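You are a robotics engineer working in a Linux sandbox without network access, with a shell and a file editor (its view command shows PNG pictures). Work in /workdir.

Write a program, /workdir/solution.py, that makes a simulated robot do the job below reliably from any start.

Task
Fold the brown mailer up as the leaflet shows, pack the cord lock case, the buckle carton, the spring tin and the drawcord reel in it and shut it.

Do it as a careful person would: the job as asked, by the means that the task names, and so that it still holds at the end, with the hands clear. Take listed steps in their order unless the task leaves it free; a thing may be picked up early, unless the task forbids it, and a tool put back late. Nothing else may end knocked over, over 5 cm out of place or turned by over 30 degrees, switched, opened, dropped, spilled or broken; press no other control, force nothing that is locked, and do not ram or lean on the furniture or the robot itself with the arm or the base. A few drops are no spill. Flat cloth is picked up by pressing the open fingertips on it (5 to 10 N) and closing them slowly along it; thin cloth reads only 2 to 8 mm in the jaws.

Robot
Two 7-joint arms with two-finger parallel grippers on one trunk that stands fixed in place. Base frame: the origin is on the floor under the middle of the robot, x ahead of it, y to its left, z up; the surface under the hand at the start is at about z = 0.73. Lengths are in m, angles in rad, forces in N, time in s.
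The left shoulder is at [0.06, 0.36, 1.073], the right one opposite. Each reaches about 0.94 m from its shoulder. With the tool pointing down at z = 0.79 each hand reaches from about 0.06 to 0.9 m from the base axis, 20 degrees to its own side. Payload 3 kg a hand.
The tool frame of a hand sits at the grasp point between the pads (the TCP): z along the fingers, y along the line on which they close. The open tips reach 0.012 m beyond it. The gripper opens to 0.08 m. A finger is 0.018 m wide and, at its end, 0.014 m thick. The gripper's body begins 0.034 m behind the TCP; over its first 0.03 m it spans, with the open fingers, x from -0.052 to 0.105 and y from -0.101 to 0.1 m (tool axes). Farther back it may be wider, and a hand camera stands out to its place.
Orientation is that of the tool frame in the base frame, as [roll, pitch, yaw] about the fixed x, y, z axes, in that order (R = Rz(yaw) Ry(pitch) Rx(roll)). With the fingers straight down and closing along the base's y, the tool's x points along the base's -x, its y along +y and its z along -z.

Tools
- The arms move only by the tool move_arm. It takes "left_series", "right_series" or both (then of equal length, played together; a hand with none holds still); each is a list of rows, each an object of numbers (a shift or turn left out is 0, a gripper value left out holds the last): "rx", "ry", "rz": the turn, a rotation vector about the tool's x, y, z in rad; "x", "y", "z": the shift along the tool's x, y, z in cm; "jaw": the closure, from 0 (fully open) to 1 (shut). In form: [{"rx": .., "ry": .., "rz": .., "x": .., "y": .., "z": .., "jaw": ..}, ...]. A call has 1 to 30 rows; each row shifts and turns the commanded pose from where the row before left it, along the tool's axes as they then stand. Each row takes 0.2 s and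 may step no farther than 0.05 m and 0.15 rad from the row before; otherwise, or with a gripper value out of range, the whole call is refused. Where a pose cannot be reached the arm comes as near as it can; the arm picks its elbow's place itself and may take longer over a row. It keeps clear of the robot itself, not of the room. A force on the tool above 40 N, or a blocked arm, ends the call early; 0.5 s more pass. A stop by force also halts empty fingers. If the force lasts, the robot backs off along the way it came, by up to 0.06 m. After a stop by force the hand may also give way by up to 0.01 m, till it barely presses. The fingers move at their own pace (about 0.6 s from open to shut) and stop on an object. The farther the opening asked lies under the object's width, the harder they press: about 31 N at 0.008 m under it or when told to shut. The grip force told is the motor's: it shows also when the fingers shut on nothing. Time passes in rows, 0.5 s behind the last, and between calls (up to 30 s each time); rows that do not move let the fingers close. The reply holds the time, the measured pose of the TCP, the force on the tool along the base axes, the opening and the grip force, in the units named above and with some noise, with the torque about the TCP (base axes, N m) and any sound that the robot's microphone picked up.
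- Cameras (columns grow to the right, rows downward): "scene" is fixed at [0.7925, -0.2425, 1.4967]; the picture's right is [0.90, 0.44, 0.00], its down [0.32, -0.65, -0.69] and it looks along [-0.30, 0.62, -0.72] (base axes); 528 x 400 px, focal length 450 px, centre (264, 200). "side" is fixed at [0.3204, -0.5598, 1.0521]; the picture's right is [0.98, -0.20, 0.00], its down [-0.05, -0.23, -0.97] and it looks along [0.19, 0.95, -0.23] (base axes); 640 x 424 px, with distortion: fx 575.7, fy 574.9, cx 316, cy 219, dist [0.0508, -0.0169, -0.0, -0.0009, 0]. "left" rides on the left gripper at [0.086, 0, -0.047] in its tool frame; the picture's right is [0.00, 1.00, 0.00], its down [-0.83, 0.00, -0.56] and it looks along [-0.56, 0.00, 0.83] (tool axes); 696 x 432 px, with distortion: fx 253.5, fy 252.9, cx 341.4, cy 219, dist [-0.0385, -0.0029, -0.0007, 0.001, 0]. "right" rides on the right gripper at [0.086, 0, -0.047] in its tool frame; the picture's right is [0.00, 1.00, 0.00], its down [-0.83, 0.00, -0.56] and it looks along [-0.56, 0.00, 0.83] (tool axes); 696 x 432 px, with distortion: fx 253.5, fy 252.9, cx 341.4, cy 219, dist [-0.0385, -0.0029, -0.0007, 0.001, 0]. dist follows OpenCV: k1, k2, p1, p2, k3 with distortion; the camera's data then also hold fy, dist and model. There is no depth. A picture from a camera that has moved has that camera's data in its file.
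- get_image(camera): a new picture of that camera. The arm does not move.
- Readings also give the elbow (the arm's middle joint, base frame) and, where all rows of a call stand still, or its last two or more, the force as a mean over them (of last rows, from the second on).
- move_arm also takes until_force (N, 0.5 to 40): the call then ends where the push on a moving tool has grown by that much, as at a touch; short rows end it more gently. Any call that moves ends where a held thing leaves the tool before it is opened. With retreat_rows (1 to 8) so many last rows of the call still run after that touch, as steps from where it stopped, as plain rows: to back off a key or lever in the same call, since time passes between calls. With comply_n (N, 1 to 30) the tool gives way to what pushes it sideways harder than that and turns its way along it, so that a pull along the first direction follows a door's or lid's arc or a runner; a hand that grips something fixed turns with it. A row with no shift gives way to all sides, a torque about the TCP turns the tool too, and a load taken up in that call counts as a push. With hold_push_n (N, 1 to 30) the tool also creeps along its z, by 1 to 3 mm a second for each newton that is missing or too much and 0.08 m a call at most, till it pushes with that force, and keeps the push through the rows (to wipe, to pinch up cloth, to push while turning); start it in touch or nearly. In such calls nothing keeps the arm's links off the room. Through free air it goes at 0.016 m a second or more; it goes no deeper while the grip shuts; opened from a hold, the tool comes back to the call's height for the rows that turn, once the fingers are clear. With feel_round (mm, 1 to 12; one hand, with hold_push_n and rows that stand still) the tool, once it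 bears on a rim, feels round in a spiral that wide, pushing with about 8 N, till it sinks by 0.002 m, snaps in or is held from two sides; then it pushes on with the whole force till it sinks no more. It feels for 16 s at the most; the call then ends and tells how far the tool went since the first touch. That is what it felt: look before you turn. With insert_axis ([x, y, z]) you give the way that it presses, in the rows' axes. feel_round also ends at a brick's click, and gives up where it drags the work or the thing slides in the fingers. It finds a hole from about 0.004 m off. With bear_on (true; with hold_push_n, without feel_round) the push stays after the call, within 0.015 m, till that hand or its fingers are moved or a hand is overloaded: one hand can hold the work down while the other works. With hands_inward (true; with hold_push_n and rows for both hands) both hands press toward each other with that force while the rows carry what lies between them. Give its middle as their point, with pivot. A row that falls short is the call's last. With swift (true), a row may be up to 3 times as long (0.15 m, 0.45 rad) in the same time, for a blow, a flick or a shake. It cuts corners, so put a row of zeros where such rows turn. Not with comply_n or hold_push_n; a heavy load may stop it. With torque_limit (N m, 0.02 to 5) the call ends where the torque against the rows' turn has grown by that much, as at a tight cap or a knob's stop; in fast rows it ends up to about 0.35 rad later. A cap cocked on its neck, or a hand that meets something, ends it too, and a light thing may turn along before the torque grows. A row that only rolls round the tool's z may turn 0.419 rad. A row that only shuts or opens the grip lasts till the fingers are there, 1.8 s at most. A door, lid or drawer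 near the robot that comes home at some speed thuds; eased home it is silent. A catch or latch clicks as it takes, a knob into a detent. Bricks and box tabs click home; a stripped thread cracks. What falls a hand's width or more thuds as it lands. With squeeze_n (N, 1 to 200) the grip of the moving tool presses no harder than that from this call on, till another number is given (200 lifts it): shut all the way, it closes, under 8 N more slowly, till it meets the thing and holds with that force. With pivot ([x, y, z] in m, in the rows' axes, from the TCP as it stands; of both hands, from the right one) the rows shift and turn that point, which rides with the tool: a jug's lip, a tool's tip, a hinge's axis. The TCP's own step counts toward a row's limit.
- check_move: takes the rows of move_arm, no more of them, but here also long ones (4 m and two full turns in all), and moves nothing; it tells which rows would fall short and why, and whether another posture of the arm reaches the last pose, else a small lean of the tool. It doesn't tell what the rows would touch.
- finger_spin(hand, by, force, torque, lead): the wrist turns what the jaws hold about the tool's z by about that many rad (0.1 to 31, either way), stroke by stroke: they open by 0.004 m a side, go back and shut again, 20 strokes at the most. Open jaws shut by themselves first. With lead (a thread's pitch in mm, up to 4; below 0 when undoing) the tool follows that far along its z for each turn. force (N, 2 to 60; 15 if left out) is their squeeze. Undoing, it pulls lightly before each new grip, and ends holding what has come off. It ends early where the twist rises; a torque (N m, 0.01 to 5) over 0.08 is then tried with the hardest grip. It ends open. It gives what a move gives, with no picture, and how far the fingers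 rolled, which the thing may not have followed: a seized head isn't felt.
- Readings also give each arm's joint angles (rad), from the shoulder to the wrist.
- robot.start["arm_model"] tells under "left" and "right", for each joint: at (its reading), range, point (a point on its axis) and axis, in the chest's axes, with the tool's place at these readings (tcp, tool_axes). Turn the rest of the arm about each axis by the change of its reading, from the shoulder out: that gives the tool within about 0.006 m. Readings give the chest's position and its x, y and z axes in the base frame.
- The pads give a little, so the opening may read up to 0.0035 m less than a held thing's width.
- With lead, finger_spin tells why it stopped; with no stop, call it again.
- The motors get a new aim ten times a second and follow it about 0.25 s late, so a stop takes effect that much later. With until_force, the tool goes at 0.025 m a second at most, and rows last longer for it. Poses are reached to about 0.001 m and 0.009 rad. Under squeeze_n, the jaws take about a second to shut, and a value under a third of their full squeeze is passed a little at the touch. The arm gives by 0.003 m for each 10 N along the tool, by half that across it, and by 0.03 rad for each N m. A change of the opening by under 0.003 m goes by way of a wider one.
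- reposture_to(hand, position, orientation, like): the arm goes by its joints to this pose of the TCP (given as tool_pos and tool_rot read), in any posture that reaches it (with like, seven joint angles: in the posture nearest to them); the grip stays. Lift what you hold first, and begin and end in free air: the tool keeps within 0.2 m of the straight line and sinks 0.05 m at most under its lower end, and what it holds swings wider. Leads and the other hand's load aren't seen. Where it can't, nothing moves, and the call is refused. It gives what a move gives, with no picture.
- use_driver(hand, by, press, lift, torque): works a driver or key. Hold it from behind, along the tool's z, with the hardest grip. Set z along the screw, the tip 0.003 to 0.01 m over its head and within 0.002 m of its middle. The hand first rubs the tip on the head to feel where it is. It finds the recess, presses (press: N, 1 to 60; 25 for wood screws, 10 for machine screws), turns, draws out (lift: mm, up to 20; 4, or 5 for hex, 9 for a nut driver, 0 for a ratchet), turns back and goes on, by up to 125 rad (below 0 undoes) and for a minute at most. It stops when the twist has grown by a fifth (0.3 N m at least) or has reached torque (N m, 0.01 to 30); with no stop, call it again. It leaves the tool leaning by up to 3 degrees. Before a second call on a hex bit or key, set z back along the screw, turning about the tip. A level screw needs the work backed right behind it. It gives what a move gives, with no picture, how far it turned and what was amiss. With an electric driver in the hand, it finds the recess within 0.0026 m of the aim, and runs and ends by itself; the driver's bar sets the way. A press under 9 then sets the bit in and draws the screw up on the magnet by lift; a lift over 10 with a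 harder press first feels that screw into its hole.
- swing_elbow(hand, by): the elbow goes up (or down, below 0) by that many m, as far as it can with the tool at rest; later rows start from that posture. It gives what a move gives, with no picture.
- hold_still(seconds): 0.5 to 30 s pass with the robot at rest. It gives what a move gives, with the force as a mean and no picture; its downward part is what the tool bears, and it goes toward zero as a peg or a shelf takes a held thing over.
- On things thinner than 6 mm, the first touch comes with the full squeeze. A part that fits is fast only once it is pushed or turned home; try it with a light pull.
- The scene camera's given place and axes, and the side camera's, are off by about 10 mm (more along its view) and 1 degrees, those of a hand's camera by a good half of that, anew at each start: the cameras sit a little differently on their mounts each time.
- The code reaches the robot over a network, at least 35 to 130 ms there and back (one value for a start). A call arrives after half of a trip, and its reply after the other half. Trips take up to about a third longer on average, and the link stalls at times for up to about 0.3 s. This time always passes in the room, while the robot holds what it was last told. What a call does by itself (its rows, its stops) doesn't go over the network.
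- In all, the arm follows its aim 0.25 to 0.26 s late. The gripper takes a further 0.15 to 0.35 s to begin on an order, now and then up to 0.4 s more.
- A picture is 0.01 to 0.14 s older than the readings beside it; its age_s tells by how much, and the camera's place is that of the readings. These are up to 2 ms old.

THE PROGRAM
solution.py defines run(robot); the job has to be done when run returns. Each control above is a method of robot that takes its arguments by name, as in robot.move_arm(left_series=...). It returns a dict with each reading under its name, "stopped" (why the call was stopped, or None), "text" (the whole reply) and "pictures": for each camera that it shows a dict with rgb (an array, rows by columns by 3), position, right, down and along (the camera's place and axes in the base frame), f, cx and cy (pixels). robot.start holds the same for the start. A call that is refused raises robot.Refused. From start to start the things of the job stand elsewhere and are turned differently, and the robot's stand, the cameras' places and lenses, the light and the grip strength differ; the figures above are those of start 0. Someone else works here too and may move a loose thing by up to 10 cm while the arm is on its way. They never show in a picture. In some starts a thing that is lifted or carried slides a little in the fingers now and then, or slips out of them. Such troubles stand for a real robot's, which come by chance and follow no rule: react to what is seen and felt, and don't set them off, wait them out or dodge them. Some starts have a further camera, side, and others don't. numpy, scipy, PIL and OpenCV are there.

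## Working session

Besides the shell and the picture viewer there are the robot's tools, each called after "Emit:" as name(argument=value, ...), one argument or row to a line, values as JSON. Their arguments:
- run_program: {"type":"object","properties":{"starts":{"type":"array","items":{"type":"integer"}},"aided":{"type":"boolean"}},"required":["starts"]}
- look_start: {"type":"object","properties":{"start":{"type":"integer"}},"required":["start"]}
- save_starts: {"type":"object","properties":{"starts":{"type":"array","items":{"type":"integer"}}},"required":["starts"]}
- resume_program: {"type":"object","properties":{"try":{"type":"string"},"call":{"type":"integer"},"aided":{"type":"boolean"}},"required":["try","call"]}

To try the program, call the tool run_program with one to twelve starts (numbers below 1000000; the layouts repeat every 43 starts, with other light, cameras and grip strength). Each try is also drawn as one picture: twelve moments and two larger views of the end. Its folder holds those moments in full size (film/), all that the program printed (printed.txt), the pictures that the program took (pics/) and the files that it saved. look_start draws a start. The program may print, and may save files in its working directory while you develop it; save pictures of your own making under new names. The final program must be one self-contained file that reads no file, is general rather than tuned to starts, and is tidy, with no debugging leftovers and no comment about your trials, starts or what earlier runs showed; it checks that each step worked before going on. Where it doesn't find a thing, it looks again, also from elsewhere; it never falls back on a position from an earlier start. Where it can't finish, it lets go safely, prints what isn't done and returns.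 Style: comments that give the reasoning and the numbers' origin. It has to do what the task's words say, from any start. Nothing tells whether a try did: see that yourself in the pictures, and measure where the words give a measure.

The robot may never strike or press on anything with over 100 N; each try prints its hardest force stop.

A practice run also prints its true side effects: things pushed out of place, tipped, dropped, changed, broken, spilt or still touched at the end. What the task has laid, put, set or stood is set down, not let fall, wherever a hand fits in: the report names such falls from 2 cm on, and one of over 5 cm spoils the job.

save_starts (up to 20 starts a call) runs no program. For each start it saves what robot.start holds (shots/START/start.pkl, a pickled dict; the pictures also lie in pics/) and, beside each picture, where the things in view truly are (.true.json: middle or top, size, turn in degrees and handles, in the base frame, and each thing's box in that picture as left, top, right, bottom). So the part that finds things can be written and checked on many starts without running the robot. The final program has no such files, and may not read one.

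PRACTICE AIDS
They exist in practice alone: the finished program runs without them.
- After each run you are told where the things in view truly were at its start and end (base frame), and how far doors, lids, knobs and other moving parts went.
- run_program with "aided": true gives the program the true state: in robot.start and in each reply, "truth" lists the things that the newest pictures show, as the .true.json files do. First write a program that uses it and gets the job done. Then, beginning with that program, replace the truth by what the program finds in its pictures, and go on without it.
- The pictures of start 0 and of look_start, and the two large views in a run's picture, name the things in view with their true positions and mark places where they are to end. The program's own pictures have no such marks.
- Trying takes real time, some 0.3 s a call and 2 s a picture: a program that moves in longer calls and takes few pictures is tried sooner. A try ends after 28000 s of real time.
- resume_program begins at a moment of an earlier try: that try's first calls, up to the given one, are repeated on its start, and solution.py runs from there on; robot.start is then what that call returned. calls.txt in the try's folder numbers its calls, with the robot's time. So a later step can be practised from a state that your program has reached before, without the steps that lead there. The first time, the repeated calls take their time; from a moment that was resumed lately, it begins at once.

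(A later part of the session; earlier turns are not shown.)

```bash
cd /workdir; sed -n 1,400p src/g_fold.py
```

```text
# ---------------------------------------------------------------- raising the front and back walls
# A crease springs back: bent to an angle, it comes to rest at about 0.6 of what that angle has over 14 degrees.
# So whatever has to stay up by itself is bent well beyond its place. Waypoints are in the mailer's frame.

def turned_round(way):
    """The same waypoints with the camera on the other side of the fingers."""
    return [(w[0], w[1] @ np.diag([-1.0, -1.0, 1.0]), *w[2:]) for w in way]


def variants():
    """The ways of doing a thing from either side, with the camera either way round."""
    return [lambda way, side=side, turn=turn: turn(on_side(side, way)) for side in (1, -1) for turn in (list, turned_round)]


# The corners of the shut fingertips' end, in the tool frame.
TIP_CORNERS = np.array([(x, y, TIP) for x in (-9, 9) for y in (-13.5, 13.5)])


def wedge(turn, roll, tilt, y, z):
    """The shut fingertips before the front wall, with their foremost corner at y and their lowest at z."""
    R = rot(X, tilt) @ rot(Y, roll) @ rot(Z, turn) @ down(-Y)
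    corners = TIP_CORNERS @ R.T
    return vec(35, y - corners[:, 1].max(), z - corners[:, 2].min()), R, 0


def under_front(angle, reach):
    """The leaning fingertips' foremost corner on the front wall's outside, at this reach from its crease."""
    return wedge(0, 0, 25, -55.5 - reach * cos(angle) - HALF_CARD * sin(angle), reach * sin(angle) - 7.6)


WRIGGLE = [wedge(*w) for w in ((-8, 5, 3, -109.5, 0), (-8, 11, 5, -109, 0), (0, 11, 6, -109, 0), (8, 11, 7, -108.5, 0),
                               (8, 8, 15, -107.5, 0), (8, 4, 24, -105, 0), (4, 0, 25, -102, 3))]


def lift_edge(bot, hand, variant):
    """The fingertips are too blunt to slip under card that lies flat. So one is pressed against the edge (at
    y = -113) and carries it up by friction as the hand rolls; the hand then swivels the other in below it."""
    bot.go(hand, variant([wedge(-8, 0, 2, -121, 4)]), step=8)
    bot.go(hand, variant([wedge(-8, 0, 2, -120, 0)] * 2 + [wedge(-8, 0, 2, -109.5, 0)]), step=2, again=0)
    # Where the edge is as seen, it holds the hand back by 3 mm; the rest is what the look was off by.
    off = 0
    while off < 6 and bot.short(hand)[1] + 3 > 1.2:
        bot.shift(hand, 2 * Y, step=2, again=0)
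        off += 2
    off += bot.short(hand)[1] + 3
    bot.go(hand, variant([moved(w, y=off) for w in WRIGGLE]), step=1.5, turn=0.035, again=0)
    # The edge may stay caught on the fingertips' corner. So it is only lifted till it will rest 30 mm high.
    bot.go(hand, variant([under_front(a, np.interp(a, [20, 35, 65], [49, 48, 52])) for a in range(20, 66, 5)]), step=6)
    bot.go(hand, variant([under_front(*p) for p in ((45, 52), (25, 54), (18, 70))]), step=12)


def share_out(bot, works, holds):
    """Which hand does the work, and in which variant and by which of the ways, while the other holds.

    works and holds are lists of (cost, way).
    """
    options = []
    for worker in OTHER:
        bot.set_frame(worker, bot.state)
        for extra, work in works:
            for variant in variants():
                q, cost = bot.plan(worker, variant(work))
                # An awkward posture of one arm matters less than the two crowding each other.
                options.append(((cost + extra) / 2, q, worker, variant, variant(work)))
    least, best = UNREACHABLE, None
    for cost, q, worker, variant, work in sorted(options, key=lambda option: option[0]):
        for extra, hold in holds:
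            if cost + extra < least:
                swept = bot.arm[worker].balls(q)
                total = cost + extra + bot.plan(OTHER[worker], variant(hold), None, swept)[1]
                if total < least:
                    least, best = total, (worker, variant, work, variant(hold), swept)
    if not best:
        raise Trouble('the arms cannot reach it together')
    return best


def raise_front(bot):
    """One hand holds the blank down; the other works its fingertips under the front wall and pushes it over."""
    rest = bot.state.get('front', 0)
    if rest > 44:
        return
    push = [under_front(14, 68)] + [under_front(a, 42) for a in range(22, 108, 5)]
    way = [wedge(-8, 0, 2, -124, 20), *WRIGGLE, push[8], push[-1], under_front(30, 85)]
    # Where the holding arm passes above it, the working hand comes and goes by the side.
    works = [(cost, [moved(way[0], *aside), *way, moved(way[-1], *aside)]) for cost, aside in ((0, ()), (1.5, (90, -30, 40)))]
    # The holding fingertips touch at z = 18, behind the rising wall. Out of line with the push, they let the blank swivel.
    holds = [(abs(x - 35) / 14, [(vec(x, y, z), lean(away, tilt) @ down(camera * away), 78) for z in (50, 23, 14)])
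             for x, y, away in ((35, 40, Y), (35, 72, X), (35, 72, -X), (0, 40, Y), (75, 72, X), (-5, 72, -X), (-40, 72, -X), (-75, 72, -X))
             for tilt, camera in ((25, 1), (25, -1), (38, -1))]
    worker, variant, work, hold, swept = share_out(bot, works, holds)
    holder = OTHER[worker]
    bot.approach(holder, hold, swept)
    bot.holding[holder] = 'base'
    bot.go(holder, hold[1:2], step=15)
    bot.go(holder, hold[2:], step=4)
    bot.press(holder, 28)
    # Leaning, it has pushed the blank along; drawn back a little, it is ready to take the other hand's push.
    bot.shift(holder, -1.5 * Y)
    bot.approach(worker, work)
    bot.go(worker, work[1:2])
    bot.expect({'front': max(rest, 20)})
    if rest < 22:
        lift_edge(bot, worker, variant)
    bot.go(worker, variant(push), step=7)
    bot.wait(3)
    bot.go(worker, variant(push[:1:-3]) + work[-2:], step=15)
    bot.rise(worker)
    bot.check(worker, {'front': (55, 44, 80)})
    bot.park(worker)
    bot.release(holder)
    bot.rise(holder)


def front_grip(angle, lift=0, opening=None, up=50, x=63, tilt=25):
    """The jaws on the front wall, which stands at this angle; the hand leans outward along the wall."""
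    Q = rot(X, 90 - angle)
    return vec(x, -55.5, HALF_CARD + lift) + Q @ Z * up, Q @ lean(X, tilt) @ down(X), opening


def rocked(state, way):
    """Waypoints on the front wall, where the lid's weight has rocked the base up about the back crease."""
    Q, hinge = rot(X, -state.get('base', 0)), vec(0, 55.5, HALF_CARD)
    return [(hinge + Q @ (p - hinge), Q @ R, opening) for p, R, opening in way]


def pinch(bot, hand, way, kind, leave_room=None):
    """Comes in along the way's first two waypoints and shuts the jaws on the card."""
    bot.approach(hand, way, leave_room)
    bot.holding[hand] = kind
    bot.go(hand, way[1:2], step=15)
    bot.grip(hand, 0)
    still_pinched(bot, hand)


def still_pinched(bot, hand):
    if not 1.5 < bot.width(hand) < 8:
        raise Trouble(f'the {hand} hand has no hold of the {bot.holding[hand]}')


def carry_places(start, goal, step=20):
    """The places that the blank passes, turning about its middle (y = 80), which goes straight."""
    def middle(place):
        return vec(place['x'] - 80 * sin(place['yaw']), place['y'] + 80 * cos(place['yaw']))

    turn = wrap(goal['yaw'] - start['yaw'])
    places = []
    for share in np.linspace(0, 1, 2 + int(max(distance(start, goal), 4 * abs(turn)) / step)):
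        (x, y), yaw = middle(start) + share * (middle(goal) - middle(start)), start['yaw'] + share * turn
        places.append({'x': x + 80 * sin(yaw), 'y': y - 80 * cos(yaw), 'yaw': yaw})
    return places


def bring(bot, goal):
    """Carries the mailer to the goal by its front wall, in two goes where one arm cannot turn it so far."""
    def way_of(hand, variant, tilt, places):
        angle = max(64, bot.state['front'])
        # Lifted by 45 mm it clears what lies about; the tuck's end trails on the table.
        grips = variant([front_grip(a, lift, w, up, 58, tilt) for a, lift, w, up in
                         ((angle, 0, 44, 95), (angle, 0, 44, 49), (max(angle, 70), 45, 0, 49), (max(angle, 70), 0, 0, 49))])
        way = rocked(bot.state, grips[:2])
        for place, grip in [(place, grips[2]) for place in places] + [(places[-1], grips[3])]:
            R = rot(Z, place['yaw'])
            way.append(bot.to_frame(hand, (vec(place['x'], place['y'], TABLE) + R @ grip[0], R @ grip[1])))
        return way

    for _ in range(3):
        if near(bot.state, goal, bot.leeway, 0.3 * bot.leeway):
            return
        for hand in OTHER:
            bot.release(hand)
            bot.set_frame(hand, bot.state)
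        whole = carry_places(bot.state, goal, 60)
        options = []
        for penalty, places in ((0, whole), (8, whole[:len(whole) // 2 + 1])):
            options += [(bot.plan(hand, way_of(hand, variant, tilt, places))[1] + penalty, hand, variant, tilt, places)
                        for hand in OTHER for variant in variants() for tilt in (0, 25)]
            cost, *best = min(options, key=lambda option: option[0])
            if cost < 8:
                break
        hand, places = best[0], best[-1]
        pinch(bot, hand, way_of(*best), 'front wall')
        way = way_of(*best)
        bot.go(hand, way[2:-1], step=20, turn=0.1)
        bot.go(hand, way[-1:], step=12)
        bot.expect(places[-1])
        bot.release(hand)
        bot.rise(hand)
        bot.look([hand], {'front': 15})
    if not near(bot.state, goal, 20, 6):
        raise Trouble('the mailer is not at the place of work')


def tip_up_base(bot):
    """The back wall has no free edge to get under. So the lid is held down and the base is swung up about the
    back crease by the front wall; laid down again, it leaves the lid standing off the table."""
    def grip(angle, opening=None, up=48):
        return front_grip(angle, 0, opening, up, 55, 0)

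    def tipped(angle):
        # The front wall leans back meanwhile, so that the hand can stay nearly upright.
        return moved(grip(angle + np.interp(angle, [0, 25, 65], [72, 50, 30])), y=111 * (1 - cos(angle)), z=111 * sin(angle))

    if bot.state.get('back', 0) > 12 and bot.state['front'] > 60:
        return
    bring(bot, bot.first_place)
    angle = max(64, bot.state['front'])
    hold = [(vec(*p), lean(-X, 25) @ down(-X), 70) for p in
            ((-64, 165, 40), (-64, 165, 22), (-64, 165, 12), (-64, 165, 32), (-194, 165, 82), (-194, 125, 182))]
    work = rocked(bot.state, [grip(angle, 44, 95), grip(angle)]) + [tipped(25), tipped(50), tipped(65), grip(125)]
    bot.set_frame('right', bot.state)
    bot.approach('left', hold, bot.sweep('right', work))
    bot.holding['left'] = 'lid'
    bot.go('left', hold[1:2])
    bot.go('left', hold[2:3] * 2, step=4)
    pinch(bot, 'right', work, 'front wall')
    bot.expect({'base': 14, 'back': 14, 'lid': 5})
    bot.go('right', [tipped(a) for a in [*range(0, 65, 5), *range(65, 29, -5)]], step=12)
    bot.go('left', hold[3:])
    del bot.holding['left']
    bot.go('right', [tipped(a) for a in range(25, -1, -5)], step=12)
    still_pinched(bot, 'right')
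    bot.go('right', [grip(a) for a in [*range(79, 126, 7), 125]])
    bot.wait(4)
    bot.go('right', [grip(a) for a in range(121, 71, -7)])
    bot.release('right')
    bot.rise('right')
    bot.check('right', {'front': (70, 60, 85), 'back': (18, 10, 40), 'base': (16, -5, 40)})


def raise_back(bot):
    """The left hand's fingers get under the tuck's end and push lid and back wall over; the right holds a flap down."""
    def push(angle, reach, tilt, up=0):
        """The fingers' side, `up` mm from their end, at this reach from the back crease."""
        point = vec(np.interp(angle, [70, 110], [40, -45]), 55.5 + reach * cos(angle), reach * sin(angle))
        return touching(point, lean(Y, tilt) @ down(-Y), (9, 0, TIP - up), 0)

    def under_tuck(angle):
        # The tuck's end (217 mm out) is let slide down the fingers: friction then helps to lift it and cannot jam it.
        return push(angle, 217, np.interp(angle, [20, 60], [15, 33]), np.interp(angle - rest, [0, 8, 40], [30, 22, 15]))

    if bot.state['back'] > 65:
        return
    bring(bot, bot.first_place)
    # The holding hand stands clear of the wing's sweep, and upright, so that its camera passes over low things.
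    hold = [(vec(188, 0, z), down(X), 80) for z in (55, 19, 12)]
    bot.approach('right', hold)
    bot.holding['right'] = 'flap'
    bot.go('right', hold[1:2], step=12)
    bot.go('right', hold[2:], step=4)
    bot.press('right', 22)
    bot.expect({'base': 0})
    rest = bot.state['back'] + 0.73 * bot.state.get('lid', 0)
    under = [moved(under_tuck(rest), y=20, z=40), moved(under_tuck(rest), y=10)] + [under_tuck(a) for a in np.arange(rest + 8, 62, 8)]
    # Pushed there, the lid's crease bears 0.7 of the back crease's load and bends by 10 degrees without giving. Nearer
    # in it would bear less, but on the way the fingertips catch in the tuck's crease (166 mm out) and buckle the lid.
    over = [push(a, np.interp(a, [70, 80], [195, 188]), np.interp(a, [120, 140], [35, 25])) for a in (*range(70, 131, 10), 139)]
    bot.approach('left', under + over)
    bot.go('left', under[1:] + over[:-1], step=20)
    bot.go('left', over[-1:], step=8)
    bot.wait(12)
    bot.expect({'back': 74})
    bot.go('left', over[::-1] + [push(55, 215, 20)], step=30)
    bot.rise('left')
    bot.release('right')
    bot.rise('right')
    bot.check('right', {'back': (76, 65, 90), 'lid': (4, -8, 14)})


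# ---------------------------------------------------------------- ears and side walls
# Waypoints are written for the right side and mirrored for the left.

def lid_grip(hand, angle, lift=0, opening=None, out=0, bend=0):
    """The jaws on the lid's upper corner, the back wall standing at this angle."""
    Q, way_in = rot(X, angle + bend), unit([-1, -1, 0])
    crease = vec(0, 55.5, HALF_CARD + lift) + rot(X, angle) @ Y * 58
    return on_side(SIDE[hand], [(crease + Q @ (vec(74, 99.5, 0) - out * way_in), Q @ axes(way_in, -Z), opening)])[0]


def hold_lid(bot, hand):
    """Takes the lid's corner, where the hand is out of the other's way, slides the mailer to the place of work
    and presses it down."""
    if bot.holding.get(hand) == 'lid':
        return
    if not near(bot.state, bot.place, 200, 15):
        bring(bot, bot.place)
    angle, bend = bot.state['back'], bot.state.get('lid', 0)
    bot.set_frame(hand, bot.state)
    way = [lid_grip(hand, angle, 0, 60, 70, bend), lid_grip(hand, angle, bend=bend)]
    shift = rot(Z, -bot.state['yaw']) @ vec(bot.place['x'] - bot.state['x'], bot.place['y'] - bot.state['y'], 0)
    pinch(bot, hand, way + [moved(lid_grip(hand, *p), *shift) for p in ((92, 0), (70, 85))], 'lid')
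    bot.release(OTHER[hand])
    if not near(bot.state, bot.place, 0.75 * bot.leeway, 0.2 * bot.leeway):
        bot.set_frame(hand, bot.place)
        bot.go(hand, [lid_grip(hand, angle, 2, bend=bend)], step=15, turn=0.05)
        bot.expect(bot.place)
    bot.go(hand, [lid_grip(hand, angle, -4, bend=bend)], step=2)
    bot.go(hand, [lid_grip(hand, 82, -4)], step=6)
    bot.expect({'back': 82, 'lid': 0})


def back_ear_start(angle):
    """The rear finger's pad behind the back ear; the open jaws then reach round it."""
    out = rot(Z, -0.6 * max(angle, 0)) @ X
    opening = np.interp(angle, [10, 50], [44, 26])
    point = vec(90, 59, 32) + rot(Z, -angle) @ vec(35, HALF_CARD, 0)
    return touching(point, lean(out, 22) @ down(out), (-9, -opening / 2, TIP), opening)


def back_ear_push(angle):
    """The inner finger of the open hand against the back ear, 38 mm from its crease."""
    along, normal = rot(Z, -angle) @ X, rot(Z, -angle) @ Y
    # The middle of the fingertip keeps this far from the card's middle.
    away = HALF_CARD + 7.5 * abs(normal[0]) + 9 * abs(normal[1])
    # While the outer finger is far out, it keeps above the things that stand beside the work (40 mm high).
    crease = vec(90, 59, np.interp(angle, [48, 88], [48, 30]))
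    return touching(crease + 38 * along + away * normal, lean(-Y, 15) @ down(-Y), (0, 47.5, TIP), 80)


def fold_back_ear(bot, hand):
    """Bends the ear to 145 degrees, so that it rests at 73. The wing above it leaves no room for a pinch."""
    start, push = back_ear_start, back_ear_push
    parts = [([moved(start(-16), 45, 0, 30), moved(start(-16), 24, 0, 9), start(-16)], 45),
             ([start(a) for a in range(0, 81, 10)], 10),
             ([start(a) for a in (60, 40, 20)] + [moved(start(20), 40, -10, 10), moved(start(20), 60, -20, 60),
                                                  moved(push(28), 35, -10, 32), moved(push(28), 30)], 45),
             ([push(a) for a in range(28, 149, 10)], 10),
             ([push(a) for a in range(138, 57, -20)] + [moved(push(58), 20, 0, 4), moved(push(58), 20, -10, 35)], 45)]
    bot.approach(hand, on_side(SIDE[hand], [w for way, _ in parts for w in way[::2]]))
    for way, step in parts:
        bot.go(hand, on_side(SIDE[hand], way), step=step)


def fold_front_ear(bot, hand):
    """Pinches the ear and turns it about its crease. A push would tip the front wall in and dig the ear into the flap."""
    def grip(angle, opening=None):
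        turn = rot(X, 6) @ rot(Z, angle)  # the front wall is kept at 84 degrees, so that the ear rises as it turns
        return vec(90, -55.5, HALF_CARD) + turn @ vec(35, 0, 36), turn @ down(X), opening

    def way(turn):
        rest = bot.state.get(f'{hand} front ear', 0)
        astride = moved(grip(rest, 40), y=4 - 38 * cos(bot.state['front']))
        return turn(on_side(SIDE[hand], [moved(astride, z=55), astride]
                            + [grip(a) for a in [*np.arange(rest, 142, 8), 142, 142, *range(134, 77, -8)]]
                            + [grip(76, 24)] * 3 + [moved(grip(76), z=55)]))

    bot.set_frame(hand, bot.state)
    turn = min((list, turned_round), key=lambda turn: bot.plan(hand, way(turn)[::3], bot.balls(OTHER[hand]))[1])
    pinch(bot, hand, way(turn), 'front ear')
    bot.go(hand, way(turn)[2:])
    del bot.holding[hand]


def fold_ears(bot, hand):
    for ear, fold in ((f'{hand} back ear', fold_back_ear), (f'{hand} front ear', fold_front_ear)):
        if ear not in bot.settled:
            fold(bot, hand)
            bot.rise(hand)
            bot.check(hand, {ear: (73, 55, 180)})
            bot.settle({ear: 73})


def flap_ramp(angle, tilt, y=-28):
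    """The side of the shut fingers, 22 mm from their end, under the tip of the side flap (122 mm long)."""
    tip = vec(93.4, y, HALF_CARD) + rot(Y, -angle) @ vec(122, 0, -HALF_CARD)
    return touching(tip, lean(X, tilt) @ down(X), (-9, 0, TIP - 22), 0)


def flap_peg(x, z, tilt, turn, y):
    """The shut fingertips with their innermost corner at x and z."""
    R = lean(X, tilt) @ down(rot(Z, -turn) @ X)
    corner = min(TIP_CORNERS @ R.T, key=lambda corner: corner[0])
    return vec(x - corner[0], y, z - corner[2]), R, 0


def raise_flap(bot, hand):
    """The other hand lifts the mailer by 85 mm; this one gets under the side flap, which rises on it as the
    mailer comes down again, and pushes it upright."""
    def holder_at(lift):
        # Aloft, the back wall is let lean back, or the base would hang down.
        return lid_grip(holder, np.interp(lift, [0, 40], [78, 70]), lift)

    holder, side = OTHER[hand], SIDE[hand]
    lifts = vec(85, 80, 73, 65, 55, 45, 35, 25, 15, 7, 0, -3.5)
    heights = np.maximum(0, 0.92 * lifts)
    ramp = [moved(flap_ramp(np.degrees(np.arcsin((heights[0] - z) / 122)), 29, -15), 3, 0, z) for z in heights]
    under = [moved(ramp[0], 28, 0, 40), moved(ramp[0], 28), ramp[0]]
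    up = [flap_ramp(a, 35) for a in (44, 50, 56)] + [flap_peg(95 + 98 * cos(a), HALF_CARD + 98 * sin(a), 35, 0, -28)
                                                    for a in range(64, 95, 6)]
    bot.approach(hand, on_side(side, [moved(under[0], z=30)] + under + ramp[::3] + up[::2]))
    bot.go(holder, [holder_at(z) for z in (3, 20, 85)], step=20, turn=0.1)
    bot.go(hand, on_side(side, under), step=18)
    bot.together({holder: [holder_at(z) for z in lifts], hand: on_side(side, ramp)}, step=12)
    bot.go(hand, on_side(side, up), step=12)
    bot.wait(2)
    bot.go(hand, on_side(side, up[::-2] + [moved(up[0], 30)]), step=30)
    bot.rise(hand)
    bot.check(hand, {f'{hand} outer wall': (46, 30, 70)})
```

```bash
cd /workdir; sed -n 401,780p src/g_fold.py
```

```text
    still_pinched(bot, holder)


def prepare_side(bot, hand):
    """Folds in the ears of this hand's side, and leaves the side flap resting half raised."""
    holder = OTHER[hand]
    if bot.state.get(f'{hand} outer wall', 0) > 28:
        return
    hold_lid(bot, holder)
    fold_ears(bot, hand)
    raise_flap(bot, hand)
    # If the lid has slid in the jaws, it is taken anew for the next step.
    if np.abs(bot.to_frame(holder, (vec(bot.state['x'], bot.state['y'], TABLE), np.eye(3)))[0]).max() > 5:
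        bot.release(holder)


# ---------------------------------------------------------------- rolling the side walls in

ROLLED_AT = {'right': -22, 'left': -12}  # where along each side wall the jaws close on it


def straddle(pad, z, opening, y=-12):
    """The jaws across the side wall, the inner pad at x = pad and the fingertips at z."""
    return vec(pad + opening / 2, y, z + TIP), down(-Y), opening


def corner_grip(x, y, z, opening, turn, tilt=0, roll=0):
    """The jaws aslant across the front corner, given by the outer finger's pad."""
    out, along = rot(Z, -turn) @ X, rot(Z, -turn) @ Y
    return touching(vec(x, y, z), lean(out, tilt) @ lean(-along, roll) @ down(-along), (0, -opening / 2, TIP), opening)


def flap_upright(bot, hand):
    """Waypoints from beside the resting flap till it stands nearly upright, with the hand turning meanwhile."""
    # The ears press the flap down as their walls are set upright. At 14 degrees the fingertips graze the table.
    angle = bot.state[f'{hand} outer wall']
    angle = 14 if angle < 36 else min(angle - 13, 50)
    # While the hand is low it leans little, so that its camera passes over what stands beside the work.
    ramp = [flap_ramp(a, np.interp(a, [14, 35, 48], [12, 25, 35])) for a in np.linspace(angle, 60, 5)]
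    return [moved(ramp[0], 25, 0, 40), moved(ramp[0], 25)] + ramp + [flap_peg(135, 91, 35, 30, -25)]


def wall_angles(hand, *angles):
    return dict(zip((f'{hand} outer wall', f'{hand} wall top', f'{hand} inner wall'), angles))


def is_curled(bot, hand):
    """Whether the flap has been rolled before and has sprung back."""
    return bot.state.get(f'{hand} wall top', 0) + bot.state.get(f'{hand} inner wall', 0) > 48


def push_curled(bot, hand, square_up):
    """The outer finger pushes a curled flap upright; the inner one then comes over its end and presses it down.

    In between, square_up() sets the front and back walls upright. Any sooner, their ears would press the flap flat.
    """
    def grips(*places):
        return on_side(SIDE[hand], [corner_grip(x, ROLLED_AT[hand], z, opening, 0, tilt) for x, z, opening, tilt in places])

    # The jaws come down round the curl, which is 60 mm wide. The hand then tips outward as it pushes, or the
    # inner finger would meet the flap's end and unroll it.
    outside = 108 + 58 * cos(bot.state[f'{hand} outer wall'])
    upright = grips((outside, 90, 80, 0), (outside, 30, 80, 0), (128, 40, 80, 10), (110, 47, 80, 24), (97, 50, 80, 35))
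    over = grips(*[(96, 50, 56, 35)] * 4, (96, 49, 54, 18), (97, 46, 50, 0), (97, 35, 50, 0))
    bot.approach(hand, upright + over)
    bot.go(hand, upright[1:], step=10)
    square_up()
    bot.go(hand, over, step=5, turn=0.06)


def set_front(bot, hand, angle, tilt):
    """Pinches the front wall, if it is not held yet, and presses it down at this angle."""
    if bot.holding.get(hand) != 'front wall':
        way = [front_grip(bot.state['front'], 0, opening, up, 68, tilt) for opening, up in ((50, 100), (None, 50))]
        pinch(bot, hand, on_side(SIDE[hand], way), 'front wall')
    bot.go(hand, on_side(SIDE[hand], [front_grip(angle, -3.5, x=68, tilt=tilt)] * 2), step=2)
    bot.expect({'front': min(angle, 89)})


def seat_wall(bot, hand):
    """Closes the jaws on the doubled wall and presses its top down with the palm till both tabs click home."""
    def both_pads(z, opening, x=90):
        return straddle(x - opening / 2, z, opening, y)

    def go(way, **options):
        bot.go(hand, on_side(SIDE[hand], way), **options)

    y, bot.clicks, bot.holding[hand] = ROLLED_AT[hand], 0, 'side wall'
    go([straddle(*p, y) for p in ((52, 33, 45), (57, 28, 40), (62, 24, 35), (67, 22, 30), (72, 22, 24), (78, 22, 18))], step=4)
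    go([both_pads(20, 14, 88)] * 2, step=6)
    # The wall is three cards thick, 9.4 mm, or up to 20 while its tabs stand on the base. A hard grip would pry its top up.
    bot.grip(hand, 0, squeeze=10)
    if bot.width(hand) > 26:
        raise Trouble(f'the {hand} inner wall is jammed')
    if bot.width(hand) < 6:
        bot.expect(wall_angles(hand, 18, 30, 0))
        raise Trouble(f'the {hand} flap has slipped past the finger')
    if bot.holding[OTHER[hand]] != 'front wall':
        # The front ear props the wall's top up unless the front wall is upright. The back ear is now
        # clamped in the doubled wall, so the other hand is free to change over.
        bot.expect({**wall_angles(hand, 90, 85, 95), 'front': 83, 'back': 87, 'lid': 3})
        try:
            set_front(bot, OTHER[hand], 90, 27)
        except (Trouble, bot.robot.Refused):
            bot.release(OTHER[hand])
            set_front(bot, OTHER[hand], 90, 21)
    # The tabs slip into their slots only while the wall is held loosely.
    for light in (9, 7, 4):
        bot.grip(hand, light)
        go([both_pads(12, light)], step=3)
        go([both_pads(9, light)] * 2, step=3)
        go([both_pads(9, 14)] * 3)
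        go([straddle(70, 9, 30, y)] * 2 + [straddle(70, 25, 30, y)])
        if bot.clicks >= 2:
            break
        go([both_pads(20, 14, 88)] * 2, step=6)
        bot.grip(hand, 0)
    bot.park(OTHER[hand])
    bot.release(hand)
    bot.rise(hand)
    # Where clicks were missed, the look has to tell.
    if bot.clicks < 2:
        bot.check(hand, wall_angles(hand, (90, 80, 100), (86, 60, 120), (94, 60, 130)))
    bot.settle({**wall_angles(hand, 90, 88, 92), f'{hand} front ear': 90, f'{hand} back ear': 90})
    bot.look([hand])


def roll_wall(bot, hand, fold):
    """Lets fold() put the flap over the ears, then seats it. Let go of too soon, a flap springs back curled."""
    try:
        fold(bot)
        seat_wall(bot, hand)
    except Trouble:
        if is_curled(bot, hand):
            bot.expect({**wall_angles(hand, 42, 52, 62), **({'front': 68, 'back': 70} if hand == 'right' else {})})
        raise


def fold_right_flap(bot):
    """The ears fit under the wall's top only if the front and back walls stand upright. The left hand sets the
    back wall so; the right catches the front wall with its outer finger while the inner one folds the flap over."""
    up = flap_upright(bot, 'right') + [flap_peg(*p) for p in ((128, 93, 35, 60, -25), (120, 94, 32, 90, -28),
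                                                              (107, 95, 26, 110, -30), (95, 96, 18, 125, -34))]
    catch = [corner_grip(120, -78, 76, 56, 55, 20, 4)] + [
        corner_grip(*p, 66, 70, 23, 12) for p in ((110, -90, 68), (100, -92, 58), (92, -90, 49), (92, -74, 49), (92, -54.5, 49))]
    fold = [corner_grip(*p) for p in ((93, -54, 48, 64, 60, 18, 12), (94, -53.5, 47, 60, 50, 11, 12), (95, -52.5, 43, 56, 43, 4, 8))]
    square = [corner_grip(*p) for p in ((97, -53, 42, 54, 25), (98, -50, 42, 52, 10), (98, -40, 40, 50, 0), (97, -22, 35, 50, 0))]
    hold_lid(bot, 'left')
    bot.approach('right', up + catch + fold + square)
    bot.go('right', up[1:] + catch[:2], step=11)
    # Sent 6 mm too low, the left hand presses with 10 to 16 N.
    bot.go('left', [lid_grip('left', 92, -6, bend=-1)], step=8)
    if bot.force('left')[2] < 6:
        bot.go('right', catch[:1] + up[:3:-1], step=20)
        raise Trouble('the lid has slid in the jaws')
    bot.go('right', catch[2:], step=8)
    bot.expect(wall_angles('right', 90, 90, 30))
    bot.go('right', fold, step=5, turn=0.08)
    bot.go('right', square, step=6, turn=0.1)


def fold_left_flap(bot):
    """The outer finger pushes the flap over, the inner one draws its end down inside."""
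    up = flap_upright(bot, 'left') + [flap_peg(*p) for p in ((128, 93, 35, 60, -20), (120, 94, 32, 90, -12),
                                                             (107, 95, 26, 90, -12), (95, 96, 18, 90, -12))]
    # The upright front wall digs its ear into the flap and would jam it. Nudged in, the ear lets the flap spring up behind it.
    nudge = [straddle(x, z, 0, -27) for x, z in ((132, 100), (132, 41), (104, 32), (104, 32), (120, 45), (132, 100))]
    over = [straddle(*p) for p in ((90, 98, 50), (72, 88, 50), (60, 76, 50), (50, 63, 55))]
    inside = [straddle(*p) for p in ((48, 50, 55), (47, 44, 50), (47, 35, 50))]
    bot.approach('left', on_side(-1, nudge + up + over + inside))
    bot.go('left', on_side(-1, nudge[1:]), step=12)
    bot.go('left', on_side(-1, [moved(up[0], z=55), up[0]]))
    bot.go('left', on_side(-1, up[1:]), step=12)
    bot.expect(wall_angles('left', 90, 90, 30))
    bot.go('left', on_side(-1, over), step=8)
    bot.go('left', on_side(-1, inside), step=5)


def fold_curled_right_flap(bot):
    """No finger of the right hand is free to catch the front wall. So the left lays one on the peak of each left
    ear (61 mm high), presses with about 18 N, and draws both walls upright by closing its jaws."""
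    def on_ears(z, opening):
        return on_side(-1, [touching(vec(87, 0, z), sideways(82), (-9, 0, TIP), opening)])[0]

    def square_up():
        bot.go('left', [on_ears(*p) for p in [*np.linspace((53, 80), (48, 44), 7), (48, 44), (48, 44)]])

    bring(bot, bot.place)
    bot.approach('left', [moved(on_ears(100, 80), -30), on_ears(64, 80), on_ears(48, 44)])
    bot.holding['left'] = 'ears'
    bot.go('left', [on_ears(64, 80)], step=25)
    bot.go('left', [on_ears(55, 80)], step=2)
    bot.expect({'left outer wall': 18})
    push_curled(bot, 'right', square_up)


def fold_curled_left_flap(bot):
    push_curled(bot, 'left', lambda: set_front(bot, 'right', 90, 25))


def roll_right(bot):
    if 'right inner wall' not in bot.settled:
        roll_wall(bot, 'right', fold_curled_right_flap if is_curled(bot, 'right') else fold_right_flap)


def roll_left(bot):
    """The right wall now keeps the back wall up."""
    if 'left inner wall' not in bot.settled:
        bot.release('left')
        bring(bot, bot.place)
        set_front(bot, 'right', 90, 25)
        roll_wall(bot, 'left', fold_curled_left_flap if is_curled(bot, 'left') else fold_left_flap)
    bot.settle({'front': 89, 'base': 0})


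# ---------------------------------------------------------------- shutting the lid

def sideways(tilt=75):
    return lean(X, tilt) @ down(-X)


def hold_ledge(bot, hand):
    """Lays both fingers on a side wall's top (61 mm high) and presses with about 20 N. They spread as wide as
    that side's wing allows, so that the mailer cannot swivel."""
    y, opening = (-1, 76) if f'{hand} wing' in bot.settled else (-17, 50)

    def ledge(z):
        return touching(vec(91, y, 61 + z), sideways(79), (-9, 0, TIP), opening)

    if bot.holding.get(hand) == 'ledge':
        return
    way = on_side(SIDE[hand], [moved(ledge(30), 50), ledge(12), ledge(0), ledge(-8)])
    bot.approach(hand, way)
    bot.holding[hand] = 'ledge'
    bot.go(hand, way[1:3], step=25)
    bot.go(hand, way[3:] * 2, step=3)


def bend_tuck(bot):
    """The left hand pinches the tuck and turns it about its crease, while the lid gives way backward."""
    def grip(lid, tuck, out=0, opening=None):
        R, Q = lean(X, 55) @ down(-X), rot(X, lid + tuck)
        return vec(0, 55.5, 59.5) + rot(X, lid) @ Z * 107.6 + Q @ (vec(62, 0, 35) - out * R[:, 2]), Q @ R, opening

    if bot.state.get('tuck', 0) > 30:
        return
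    bring(bot, bot.place)
    hold_ledge(bot, 'right')
    start = bot.state['back'] + bot.state['lid'] - 90, bot.state.get('tuck', 0)
    bent, rest = (-12, 100), (-1, 50)
    pinch(bot, 'left', on_side(-1, [grip(*start, 50, 50), grip(*start), grip(*bent), grip(*rest, 60)]), 'tuck')
    bot.go('left', on_side(-1, [grip(*angles) for angles in
                                [*np.linspace(start, bent, 12), *[bent] * 4, *np.linspace(bent, rest, 7)]]))
    bot.grip('left', 24)
    bot.go('left', on_side(-1, [grip(*rest, 60)]))
    del bot.holding['left']
    bot.rise('left')
    bot.expect({'lid': 4})
    bot.check('left', {'tuck': (46, 30, 70)})


def bend_wing(bot, hand):
    """A finger pushes the wing round from behind; the jaws then squeeze it flat on the lid, so that it rests at 93."""
    def push(angle):
        opening, reach = np.interp(angle, [30, 70, 90, 135], [10, 40, 40, 28]), np.interp(angle, [60, 90, 135], [40, 27, 32])
        # The front finger pushes first, with its outer face; from 90 degrees on it pulls with its pad.
        spot = (9, -opening / 2 - np.interp(angle, [70, 90], [13.5, 0]), TIP)
        return touching(vec(82, 55.5, 120) + rot(Z, -angle) @ vec(reach, HALF_CARD, 0), sideways(), spot, opening)

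    def go(way, **options):
        bot.go(hand, on_side(SIDE[hand], way), **options)

    if bot.state.get(f'{hand} wing', 0) > 84:
        return
    bring(bot, bot.place)
    hold_ledge(bot, OTHER[hand])
    behind = moved(push(-12), y=22)
    bot.approach(hand, on_side(SIDE[hand], [moved(behind, 40), behind, push(50), push(135)]))
    go([behind])
    go([push(a) for a in range(0, 91, 10)], step=8)
    go([push(a) for a in range(99, 136, 9)], step=6)
    (x, _, z), R, _ = moved(push(135), -3)
    go([(vec(x, 51, z), R, 18), (vec(x, 53, z), R, 10)])
    go([(vec(x, 54, z), R, 3)] * 6)
    go([(vec(x, 45, z), R, 50)] * 3 + [(vec(x + 90, 45, z), R, 50)])
    bot.rise(hand)
    bot.check(hand, {f'{hand} wing': (95, 84, 180)})
    bot.settle({f'{hand} wing': 95})


def lid_slope(bot):
    return 180 - bot.state['back'] - bot.state['lid']


def on_tuck(x, slope, tuck, face):
    """The point 30 mm from the tuck's crease, on its outer (1) or inner (-1) face."""
    return vec(x, 55.5, 59.5) + rot(X, -slope) @ (-107.6 * Y + rot(X, tuck) @ vec(0, -30, face * HALF_CARD))


def lift_lid(bot):
    """Pushes the lid up again by the tuck's inside."""
    under = [touching(on_tuck(68, slope, bot.state['tuck'], -1), sideways(), (9, 13.5, TIP), 0)
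             for slope in np.linspace(lid_slope(bot), 92, 9)]
    way = [moved(under[0], 40, 0, -8), moved(under[0], z=-8), *under[1:], moved(under[-1], 45)]
    bot.approach('right', way)
    bot.go('right', way[1:], step=12)
    bot.rise('right')
    bot.check('right', {'lid': (25, -10, 42), 'tuck': (40, 10, 75)})


def tip_lid(bot):
    """Pushes the lid down from behind, so that it rests leaning forward."""
    def on_lid(slope):
        point = vec(68, 55.5, 59.5) + rot(X, -slope) @ vec(0, -90, HALF_CARD)
        return touching(point, sideways(), (-9, -13.5, TIP), 0)

    bot.approach('right', [moved(on_lid(98), 60), on_lid(98), on_lid(30)])
    bot.go('right', [on_lid(98)])
    bot.go('right', [on_lid(a) for a in range(90, 29, -5)], step=10)
    bot.go('right', [on_lid(a) for a in range(40, 71, 10)] + [moved(on_lid(70), 40, 0, 30)])
    bot.expect({'lid': 27})


def over_lid(y, z):
    """The upright, open hand, given by its rear pad."""
    return touching(vec(0, y, z), down(X), (0, -25, TIP), 50)


def tuck_in(bot):
    """The open jaws stand like a roof over the lid's front edge: the front finger bends the tuck in, then the
    rear one presses the lid down till the tuck is behind the front wall."""
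    def roof(slope, tuck, tilt, opening):
        # The back wall gives way by 3 mm.
        return touching(on_tuck(0, slope, tuck, 1) + 3 * Y, lean(-Y, tilt) @ down(X), (0, opening / 2, TIP), opening)

    # The rear finger keeps well off the lid at first: it would catch in the tuck's crease.
    low = max(lid_slope(bot) - 12, 35)
    bend = [roof(*r) for r in np.linspace((lid_slope(bot), bot.state['tuck'], 0, 60), (low, 110, 0, 56), 7)]
    # Opened by 42 mm and tipped by 45 degrees less the lid's slope, the jaws have both fingertips on the card.
    # Bent to 112 degrees, the tuck's end passes 12 mm behind the front wall.
    lower = [roof(slope, 112, 45 - slope, 42) for slope in np.linspace(low, 20, 7)]
    bot.approach('right', [moved(bend[0], z=30)] + bend + lower)
    bot.go('right', bend + lower, step=4, turn=0.06)
    # The creases alone push back with 3 N at the most.
    if bot.force('right')[2] > 10:
        bot.expect({'lid': 35, 'tuck': 55})
        raise Trouble('the tuck has landed on the front wall')
    # The rear finger keeps the lid down while the front one rises clear of the front wall.
    _, y, z = lower[-1][0] + lower[-1][1] @ vec(0, -21, TIP)
    bot.go('right', [over_lid(y, z - 3), over_lid(y - 5, 68)], step=4, turn=0.06)


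def shut_lid(bot):
    """The left hand holds the mailer down while the right one shuts it."""
    if bot.state['lid'] < 18:
        bring(bot, bot.place)
    hold_ledge(bot, 'left')
    bot.release('right')
    # After a miss the lid rests so low that the tuck, as it is bent in, would meet the front wall's outside.
    if 20 < lid_slope(bot) < 48:
        lift_lid(bot)
    if bot.state['lid'] < 18:
        tip_lid(bot)
    if lid_slope(bot) > 20:
        tuck_in(bot)
    else:
        bot.approach('right', [over_lid(-30, 110), over_lid(-30, 60)])
    bot.go('right', [over_lid(-30, 59.5)] * 2, step=4)
    bot.wait(2)
    bot.rise('right')
    bot.release('left')
    bot.rise('left')
    bot.expect({'lid': 180 - bot.state['back'], 'tuck': 90})
    bot.look_from_both_sides()
    if lid_slope(bot) > 10:
        raise Trouble('the lid has not stayed shut')
```

Emit:
run_program(
  starts=[251,252,253,254,255,256,257,258,259,260,261,262],
)

```text
start 251: the program ran to its end; ended at 724 s after 370 calls; force stops 0; side effects: none; picture: runs/096_start251/film.png
truly, at the start (base frame, m): brown mailer middle [0.588, 0.097, 0.731], turned -178.0 degrees; cord lock case middle [0.736, 0.363, 0.741], turned -5.0 degrees; brown mailer inside top [0.588, 0.093, 0.733], turned -178.0 degrees; buckle carton middle [0.549, 0.342, 0.74], turned -51.0 degrees; spring tin middle [0.674, 0.283, 0.74], turned 129.0 degrees; drawcord reel middle [0.654, 0.428, 0.74], turned 4.0 degrees; brown mailer back wall middle [0.592, 0.012, 0.731], turned to -0.0 degrees (shut 90.0, open 0.0); brown mailer lid middle [0.595, -0.07, 0.731], turned to -0.0 degrees (shut 90.0, open 0.0); brown mailer right back ear middle [0.477, 0.009, 0.731], turned to 0.0 degrees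 (shut 90.0, open 0.0); brown mailer left back ear middle [0.706, 0.019, 0.731], turned to 0.0 degrees (shut 90.0, open 0.0); brown mailer right outer wall middle [0.466, 0.092, 0.731], turned to -0.0 degrees (shut 90.0, open 0.0); brown mailer right lid wing middle [0.492, -0.075, 0.731], turned to 0.0 degrees (shut 90.0, open 0.0); brown mailer left outer wall middle [0.71, 0.102, 0.731], turned to -0.0 degrees (shut 90.0, open 0.0); brown mailer left lid wing middle [0.698, -0.067, 0.731], turned to 0.0 degrees (shut 90.0, open 0.0); brown mailer front wall middle [0.584, 0.181, 0.731], turned to 0.0 degrees (shut 90.0, open 0.0); brown mailer right wall top middle [0.433, 0.091, 0.731], turned to 0.0 degrees (shut 90.0, open 0.0)
truly, at the end (base frame, m): brown mailer middle [0.481, 0.036, 0.731], turned -93.0 degrees; cord lock case middle [0.51, 0.056, 0.744], turned 86.0 degrees; brown mailer inside top [0.485, 0.036, 0.733], turned -93.0 degrees; buckle carton middle [0.457, -0.001, 0.743], turned 86.0 degrees; spring tin middle [0.505, -0.003, 0.743], turned -159.0 degrees; drawcord reel middle [0.461, 0.072, 0.743], turned -30.0 degrees; brown mailer left wall top middle [0.487, 0.127, 0.79], turned to 86.9 degrees (shut 90.0, open 0.0); brown mailer right wall top middle [0.476, -0.054, 0.789], turned to 93.5 degrees (shut 90.0, open 0.0); brown mailer left lid wing middle [0.492, 0.117, 0.768], turned to 93.9 degrees (shut 90.0, open 0.0); brown mailer right lid wing middle [0.482, -0.044, 0.768], turned to 95.5 degrees (shut 90.0, open 0.0); brown mailer left outer wall middle [0.487, 0.13, 0.761], turned to 89.5 degrees (shut 90.0, open 0.0); brown mailer right outer wall middle [0.476, -0.057, 0.761], turned to 89.5 degrees (shut 90.0, open 0.0);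 brown mailer left inner wall middle [0.487, 0.123, 0.761], turned to 92.4 degrees (shut 90.0, open 0.0); brown mailer right back ear middle [0.509, -0.055, 0.761], turned to 89.4 degrees (shut 90.0, open 0.0); brown mailer left front ear middle [0.455, 0.128, 0.759], turned to 89.5 degrees (shut 90.0, open 0.0); brown mailer right inner wall middle [0.476, -0.05, 0.761], turned to 85.8 degrees (shut 90.0, open 0.0)
truly, parts that move: brown mailer back wall turns from 90 (shut) to 0 (open) degrees: -0 at the start, -0.1 to 91.3 on the way, 85.4 at the end; brown mailer lid turns from 90 (shut) to 0 (open) degrees: -0 at the start, -1 to 95.3 on the way, 95.2 at the end; brown mailer right back ear turns from 90 (shut) to 0 (open) degrees: 0 at the start, 0 to 143.8 on the way, 89.4 at the end; brown mailer left back ear turns from 90 (shut) to 0 (open) degrees: 0 at the start, 0 to 148.7 on the way, 89.4 at the end; brown mailer right outer wall turns from 90 (shut) to 0 (open) degrees: -0 at the start, -0 to 92.1 on the way, 89.5 at the end; brown mailer right lid wing turns from 90 (shut) to 0 (open) degrees: 0 at the start, -1.5 to 172 on the way, 95.5 at the end; brown mailer left outer wall turns from 90 (shut) to 0 (open) degrees: -0 at the start, -0 to 90.4 on the way, 89.5 at the end; brown mailer left lid wing turns from 90 (shut) to 0 (open) degrees: 0 at the start, -1.5 to 172 on the way, 93.9 at the end
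bending the left wing: the left wing stands at 74 degrees
The mailer is folded, packed and shut.

start 252: the program ran to its end; ended at 795 s after 417 calls; force stops 0; side effects: none; picture: runs/096_start252/film.png
truly, at the start (base frame, m): brown mailer middle [0.55, 0.13, 0.731], turned -69.0 degrees; cord lock case middle [0.598, 0.534, 0.741], turned -162.0 degrees; brown mailer inside top [0.554, 0.131, 0.733], turned -69.0 degrees; buckle carton middle [0.697, 0.503, 0.74], turned 7.0 degrees; spring tin middle [0.605, 0.403, 0.74], turned -105.0 degrees; drawcord reel middle [0.473, 0.512, 0.74], turned 123.0 degrees; brown mailer front wall middle [0.472, 0.099, 0.731], turned to 0.0 degrees (shut 90.0, open 0.0); brown mailer left inner wall middle [0.482, 0.304, 0.731], turned to 0.0 degrees (shut 90.0, open 0.0); brown mailer right front ear middle [0.514, -0.007, 0.731], turned to -0.0 degrees (shut 90.0, open 0.0); brown mailer left front ear middle [0.431, 0.206, 0.731], turned to -0.0 degrees (shut 90.0, open 0.0); brown mailer right outer wall middle [0.595, 0.016, 0.731], turned to -0.0 degrees (shut 90.0, open 0.0); brown mailer left wall top middle [0.493, 0.274, 0.731], turned to 0.0 degrees (shut 90.0, open 0.0); brown mailer left outer wall middle [0.505, 0.244, 0.731], turned to -0.0 degrees (shut 90.0, open 0.0); brown mailer right wall top middle [0.607, -0.014, 0.731], turned to 0.0 degrees (shut 90.0, open 0.0); brown mailer back wall middle [0.629, 0.161, 0.731], turned to -0.0 degrees (shut 90.0, open 0.0); brown mailer right inner wall middle [0.618, -0.044, 0.731], turned to 0.0 degrees (shut 90.0, open 0.0)
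truly, at the end (base frame, m): brown mailer middle [0.478, 0.133, 0.731], turned -92.0 degrees; cord lock case middle [0.507, 0.157, 0.744], turned 89.0 degrees; brown mailer inside top [0.482, 0.133, 0.733], turned -92.0 degrees; buckle carton middle [0.454, 0.093, 0.743], turned 88.0 degrees; spring tin middle [0.506, 0.088, 0.743], turned -10.0 degrees; drawcord reel middle [0.454, 0.167, 0.743], turned 121.0 degrees; brown mailer left wall top middle [0.481, 0.223, 0.79], turned to 88.6 degrees (shut 90.0, open 0.0); brown mailer right wall top middle [0.476, 0.043, 0.79], turned to 85.9 degrees (shut 90.0, open 0.0); brown mailer left lid wing middle [0.484, 0.213, 0.768], turned to 94.7 degrees (shut 90.0, open 0.0); brown mailer left outer wall middle [0.481, 0.227, 0.761], turned to 89.5 degrees (shut 90.0, open 0.0); brown mailer right lid wing middle [0.479, 0.053, 0.768], turned to 95.2 degrees (shut 90.0, open 0.0); brown mailer left inner wall middle [0.481, 0.219, 0.761], turned to 90.7 degrees (shut 90.0, open 0.0); brown mailer right outer wall middle [0.476, 0.04, 0.761], turned to 89.5 degrees (shut 90.0, open 0.0); brown mailer left front ear middle [0.449, 0.224, 0.759], turned to 89.5 degrees (shut 90.0, open 0.0); brown mailer left back ear middle [0.513, 0.222, 0.76], turned to 89.5 degrees (shut 90.0, open 0.0); brown mailer right inner wall middle [0.476, 0.047, 0.761], turned to 93.4 degrees (shut 90.0, open 0.0)
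truly, parts that move: brown mailer front wall turns from 90 (shut) to 0 (open) degrees: 0 at the start, 0 to 124.3 on the way, 89.2 at the end; brown mailer left inner wall turns from 90 (shut) to 0 (open) degrees: 0 at the start, 0 to 99.5 on the way, 90.7 at the end; brown mailer right front ear turns from 90 (shut) to 0 (open) degrees: -0 at the start, -0.2 to 95.6 on the way, 89.5 at the end; brown mailer left front ear turns from 90 (shut) to 0 (open) degrees: -0 at the start, -0 to 118.9 on the way, 89.5 at the end; brown mailer right outer wall turns from 90 (shut) to 0 (open) degrees: -0 at the start, -0.1 to 92.6 on the way, 89.5 at the end; brown mailer left wall top turns from 90 (shut) to 0 (open) degrees: 0 at the start, 0 to 89.9 on the way, 88.6 at the end; brown mailer left outer wall turns from 90 (shut) to 0 (open) degrees: -0 at the start, -0 to 90.4 on the way, 89.5 at the end; brown mailer right wall top turns from 90 (shut) to 0 (open) degrees: 0 at the start, -0.5 to 97.6 on the way, 85.9 at the end
packing the buckle carton: stopped in row 12 (left hand): the held thing left the tool; the commanded pose is now the measured one
packing the buckle carton: stopped in row 9 (left hand): the held thing left the tool; the commanded pose is now the measured one
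The mailer is folded, packed and shut.

start 253: the program ran to its end; ended at 733 s after 388 calls; force stops 1, the hardest at 40 N; side effects: none; picture: runs/096_start253/film.png
truly, at the start (base frame, m): brown mailer middle [0.539, 0.151, 0.731], turned 162.0 degrees; cord lock case middle [0.525, 0.417, 0.741], turned 23.0 degrees; brown mailer inside top [0.538, 0.148, 0.733], turned 162.0 degrees; buckle carton middle [0.518, 0.508, 0.74], turned -37.0 degrees; spring tin middle [0.635, 0.416, 0.74], turned 22.0 degrees; drawcord reel middle [0.628, 0.304, 0.74], turned 55.0 degrees; brown mailer lid middle [0.486, -0.007, 0.731], turned to -0.0 degrees (shut 90.0, open 0.0); brown mailer left lid wing middle [0.584, -0.041, 0.731], turned to 0.0 degrees (shut 90.0, open 0.0); brown mailer back wall middle [0.513, 0.071, 0.731], turned to -0.0 degrees (shut 90.0, open 0.0); brown mailer left back ear middle [0.621, 0.036, 0.731], turned to 0.0 degrees (shut 90.0, open 0.0); brown mailer tuck flap middle [0.461, -0.083, 0.731], turned to -0.0 degrees (shut 90.0, open 0.0); brown mailer right lid wing middle [0.388, 0.025, 0.731], turned to 0.0 degrees (shut 90.0, open 0.0); brown mailer right back ear middle [0.405, 0.109, 0.731], turned to 0.0 degrees (shut 90.0, open 0.0); brown mailer left outer wall middle [0.656, 0.112, 0.731], turned to -0.0 degrees (shut 90.0, open 0.0); brown mailer left wall top middle [0.686, 0.102, 0.731], turned to 0.0 degrees (shut 90.0, open 0.0); liner ring middle [0.525, -0.215, 0.75], turned -90.0 degrees
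truly, at the end (base frame, m): brown mailer middle [0.476, 0.083, 0.731], turned -89.0 degrees; cord lock case middle [0.503, 0.107, 0.744], turned 91.0 degrees; brown mailer inside top [0.48, 0.083, 0.733], turned -89.0 degrees; buckle carton middle [0.455, 0.042, 0.743], turned -89.0 degrees; spring tin middle [0.504, 0.04, 0.743], turned 86.0 degrees; drawcord reel middle [0.449, 0.116, 0.743], turned 86.0 degrees; brown mailer left wall top middle [0.475, 0.173, 0.79], turned to 86.6 degrees (shut 90.0, open 0.0); brown mailer right wall top middle [0.477, -0.007, 0.79], turned to 82.8 degrees (shut 90.0, open 0.0); brown mailer left lid wing middle [0.48, 0.163, 0.767], turned to 95.3 degrees (shut 90.0, open 0.0); brown mailer left outer wall middle [0.475, 0.176, 0.761], turned to 89.5 degrees (shut 90.0, open 0.0); brown mailer left inner wall middle [0.475, 0.169, 0.761], turned to 92.7 degrees (shut 90.0, open 0.0); brown mailer left back ear middle [0.508, 0.173, 0.761], turned to 89.4 degrees (shut 90.0, open 0.0); brown mailer right lid wing middle [0.482, 0.002, 0.767], turned to 93.9 degrees (shut 90.0, open 0.0); brown mailer right outer wall middle [0.477, -0.011, 0.761], turned to 89.5 degrees (shut 90.0, open 0.0); brown mailer left front ear middle [0.443, 0.173, 0.76], turned to 89.5 degrees (shut 90.0, open 0.0); brown mailer right inner wall middle [0.477, -0.004, 0.762], turned to 96.5 degrees (shut 90.0, open 0.0)
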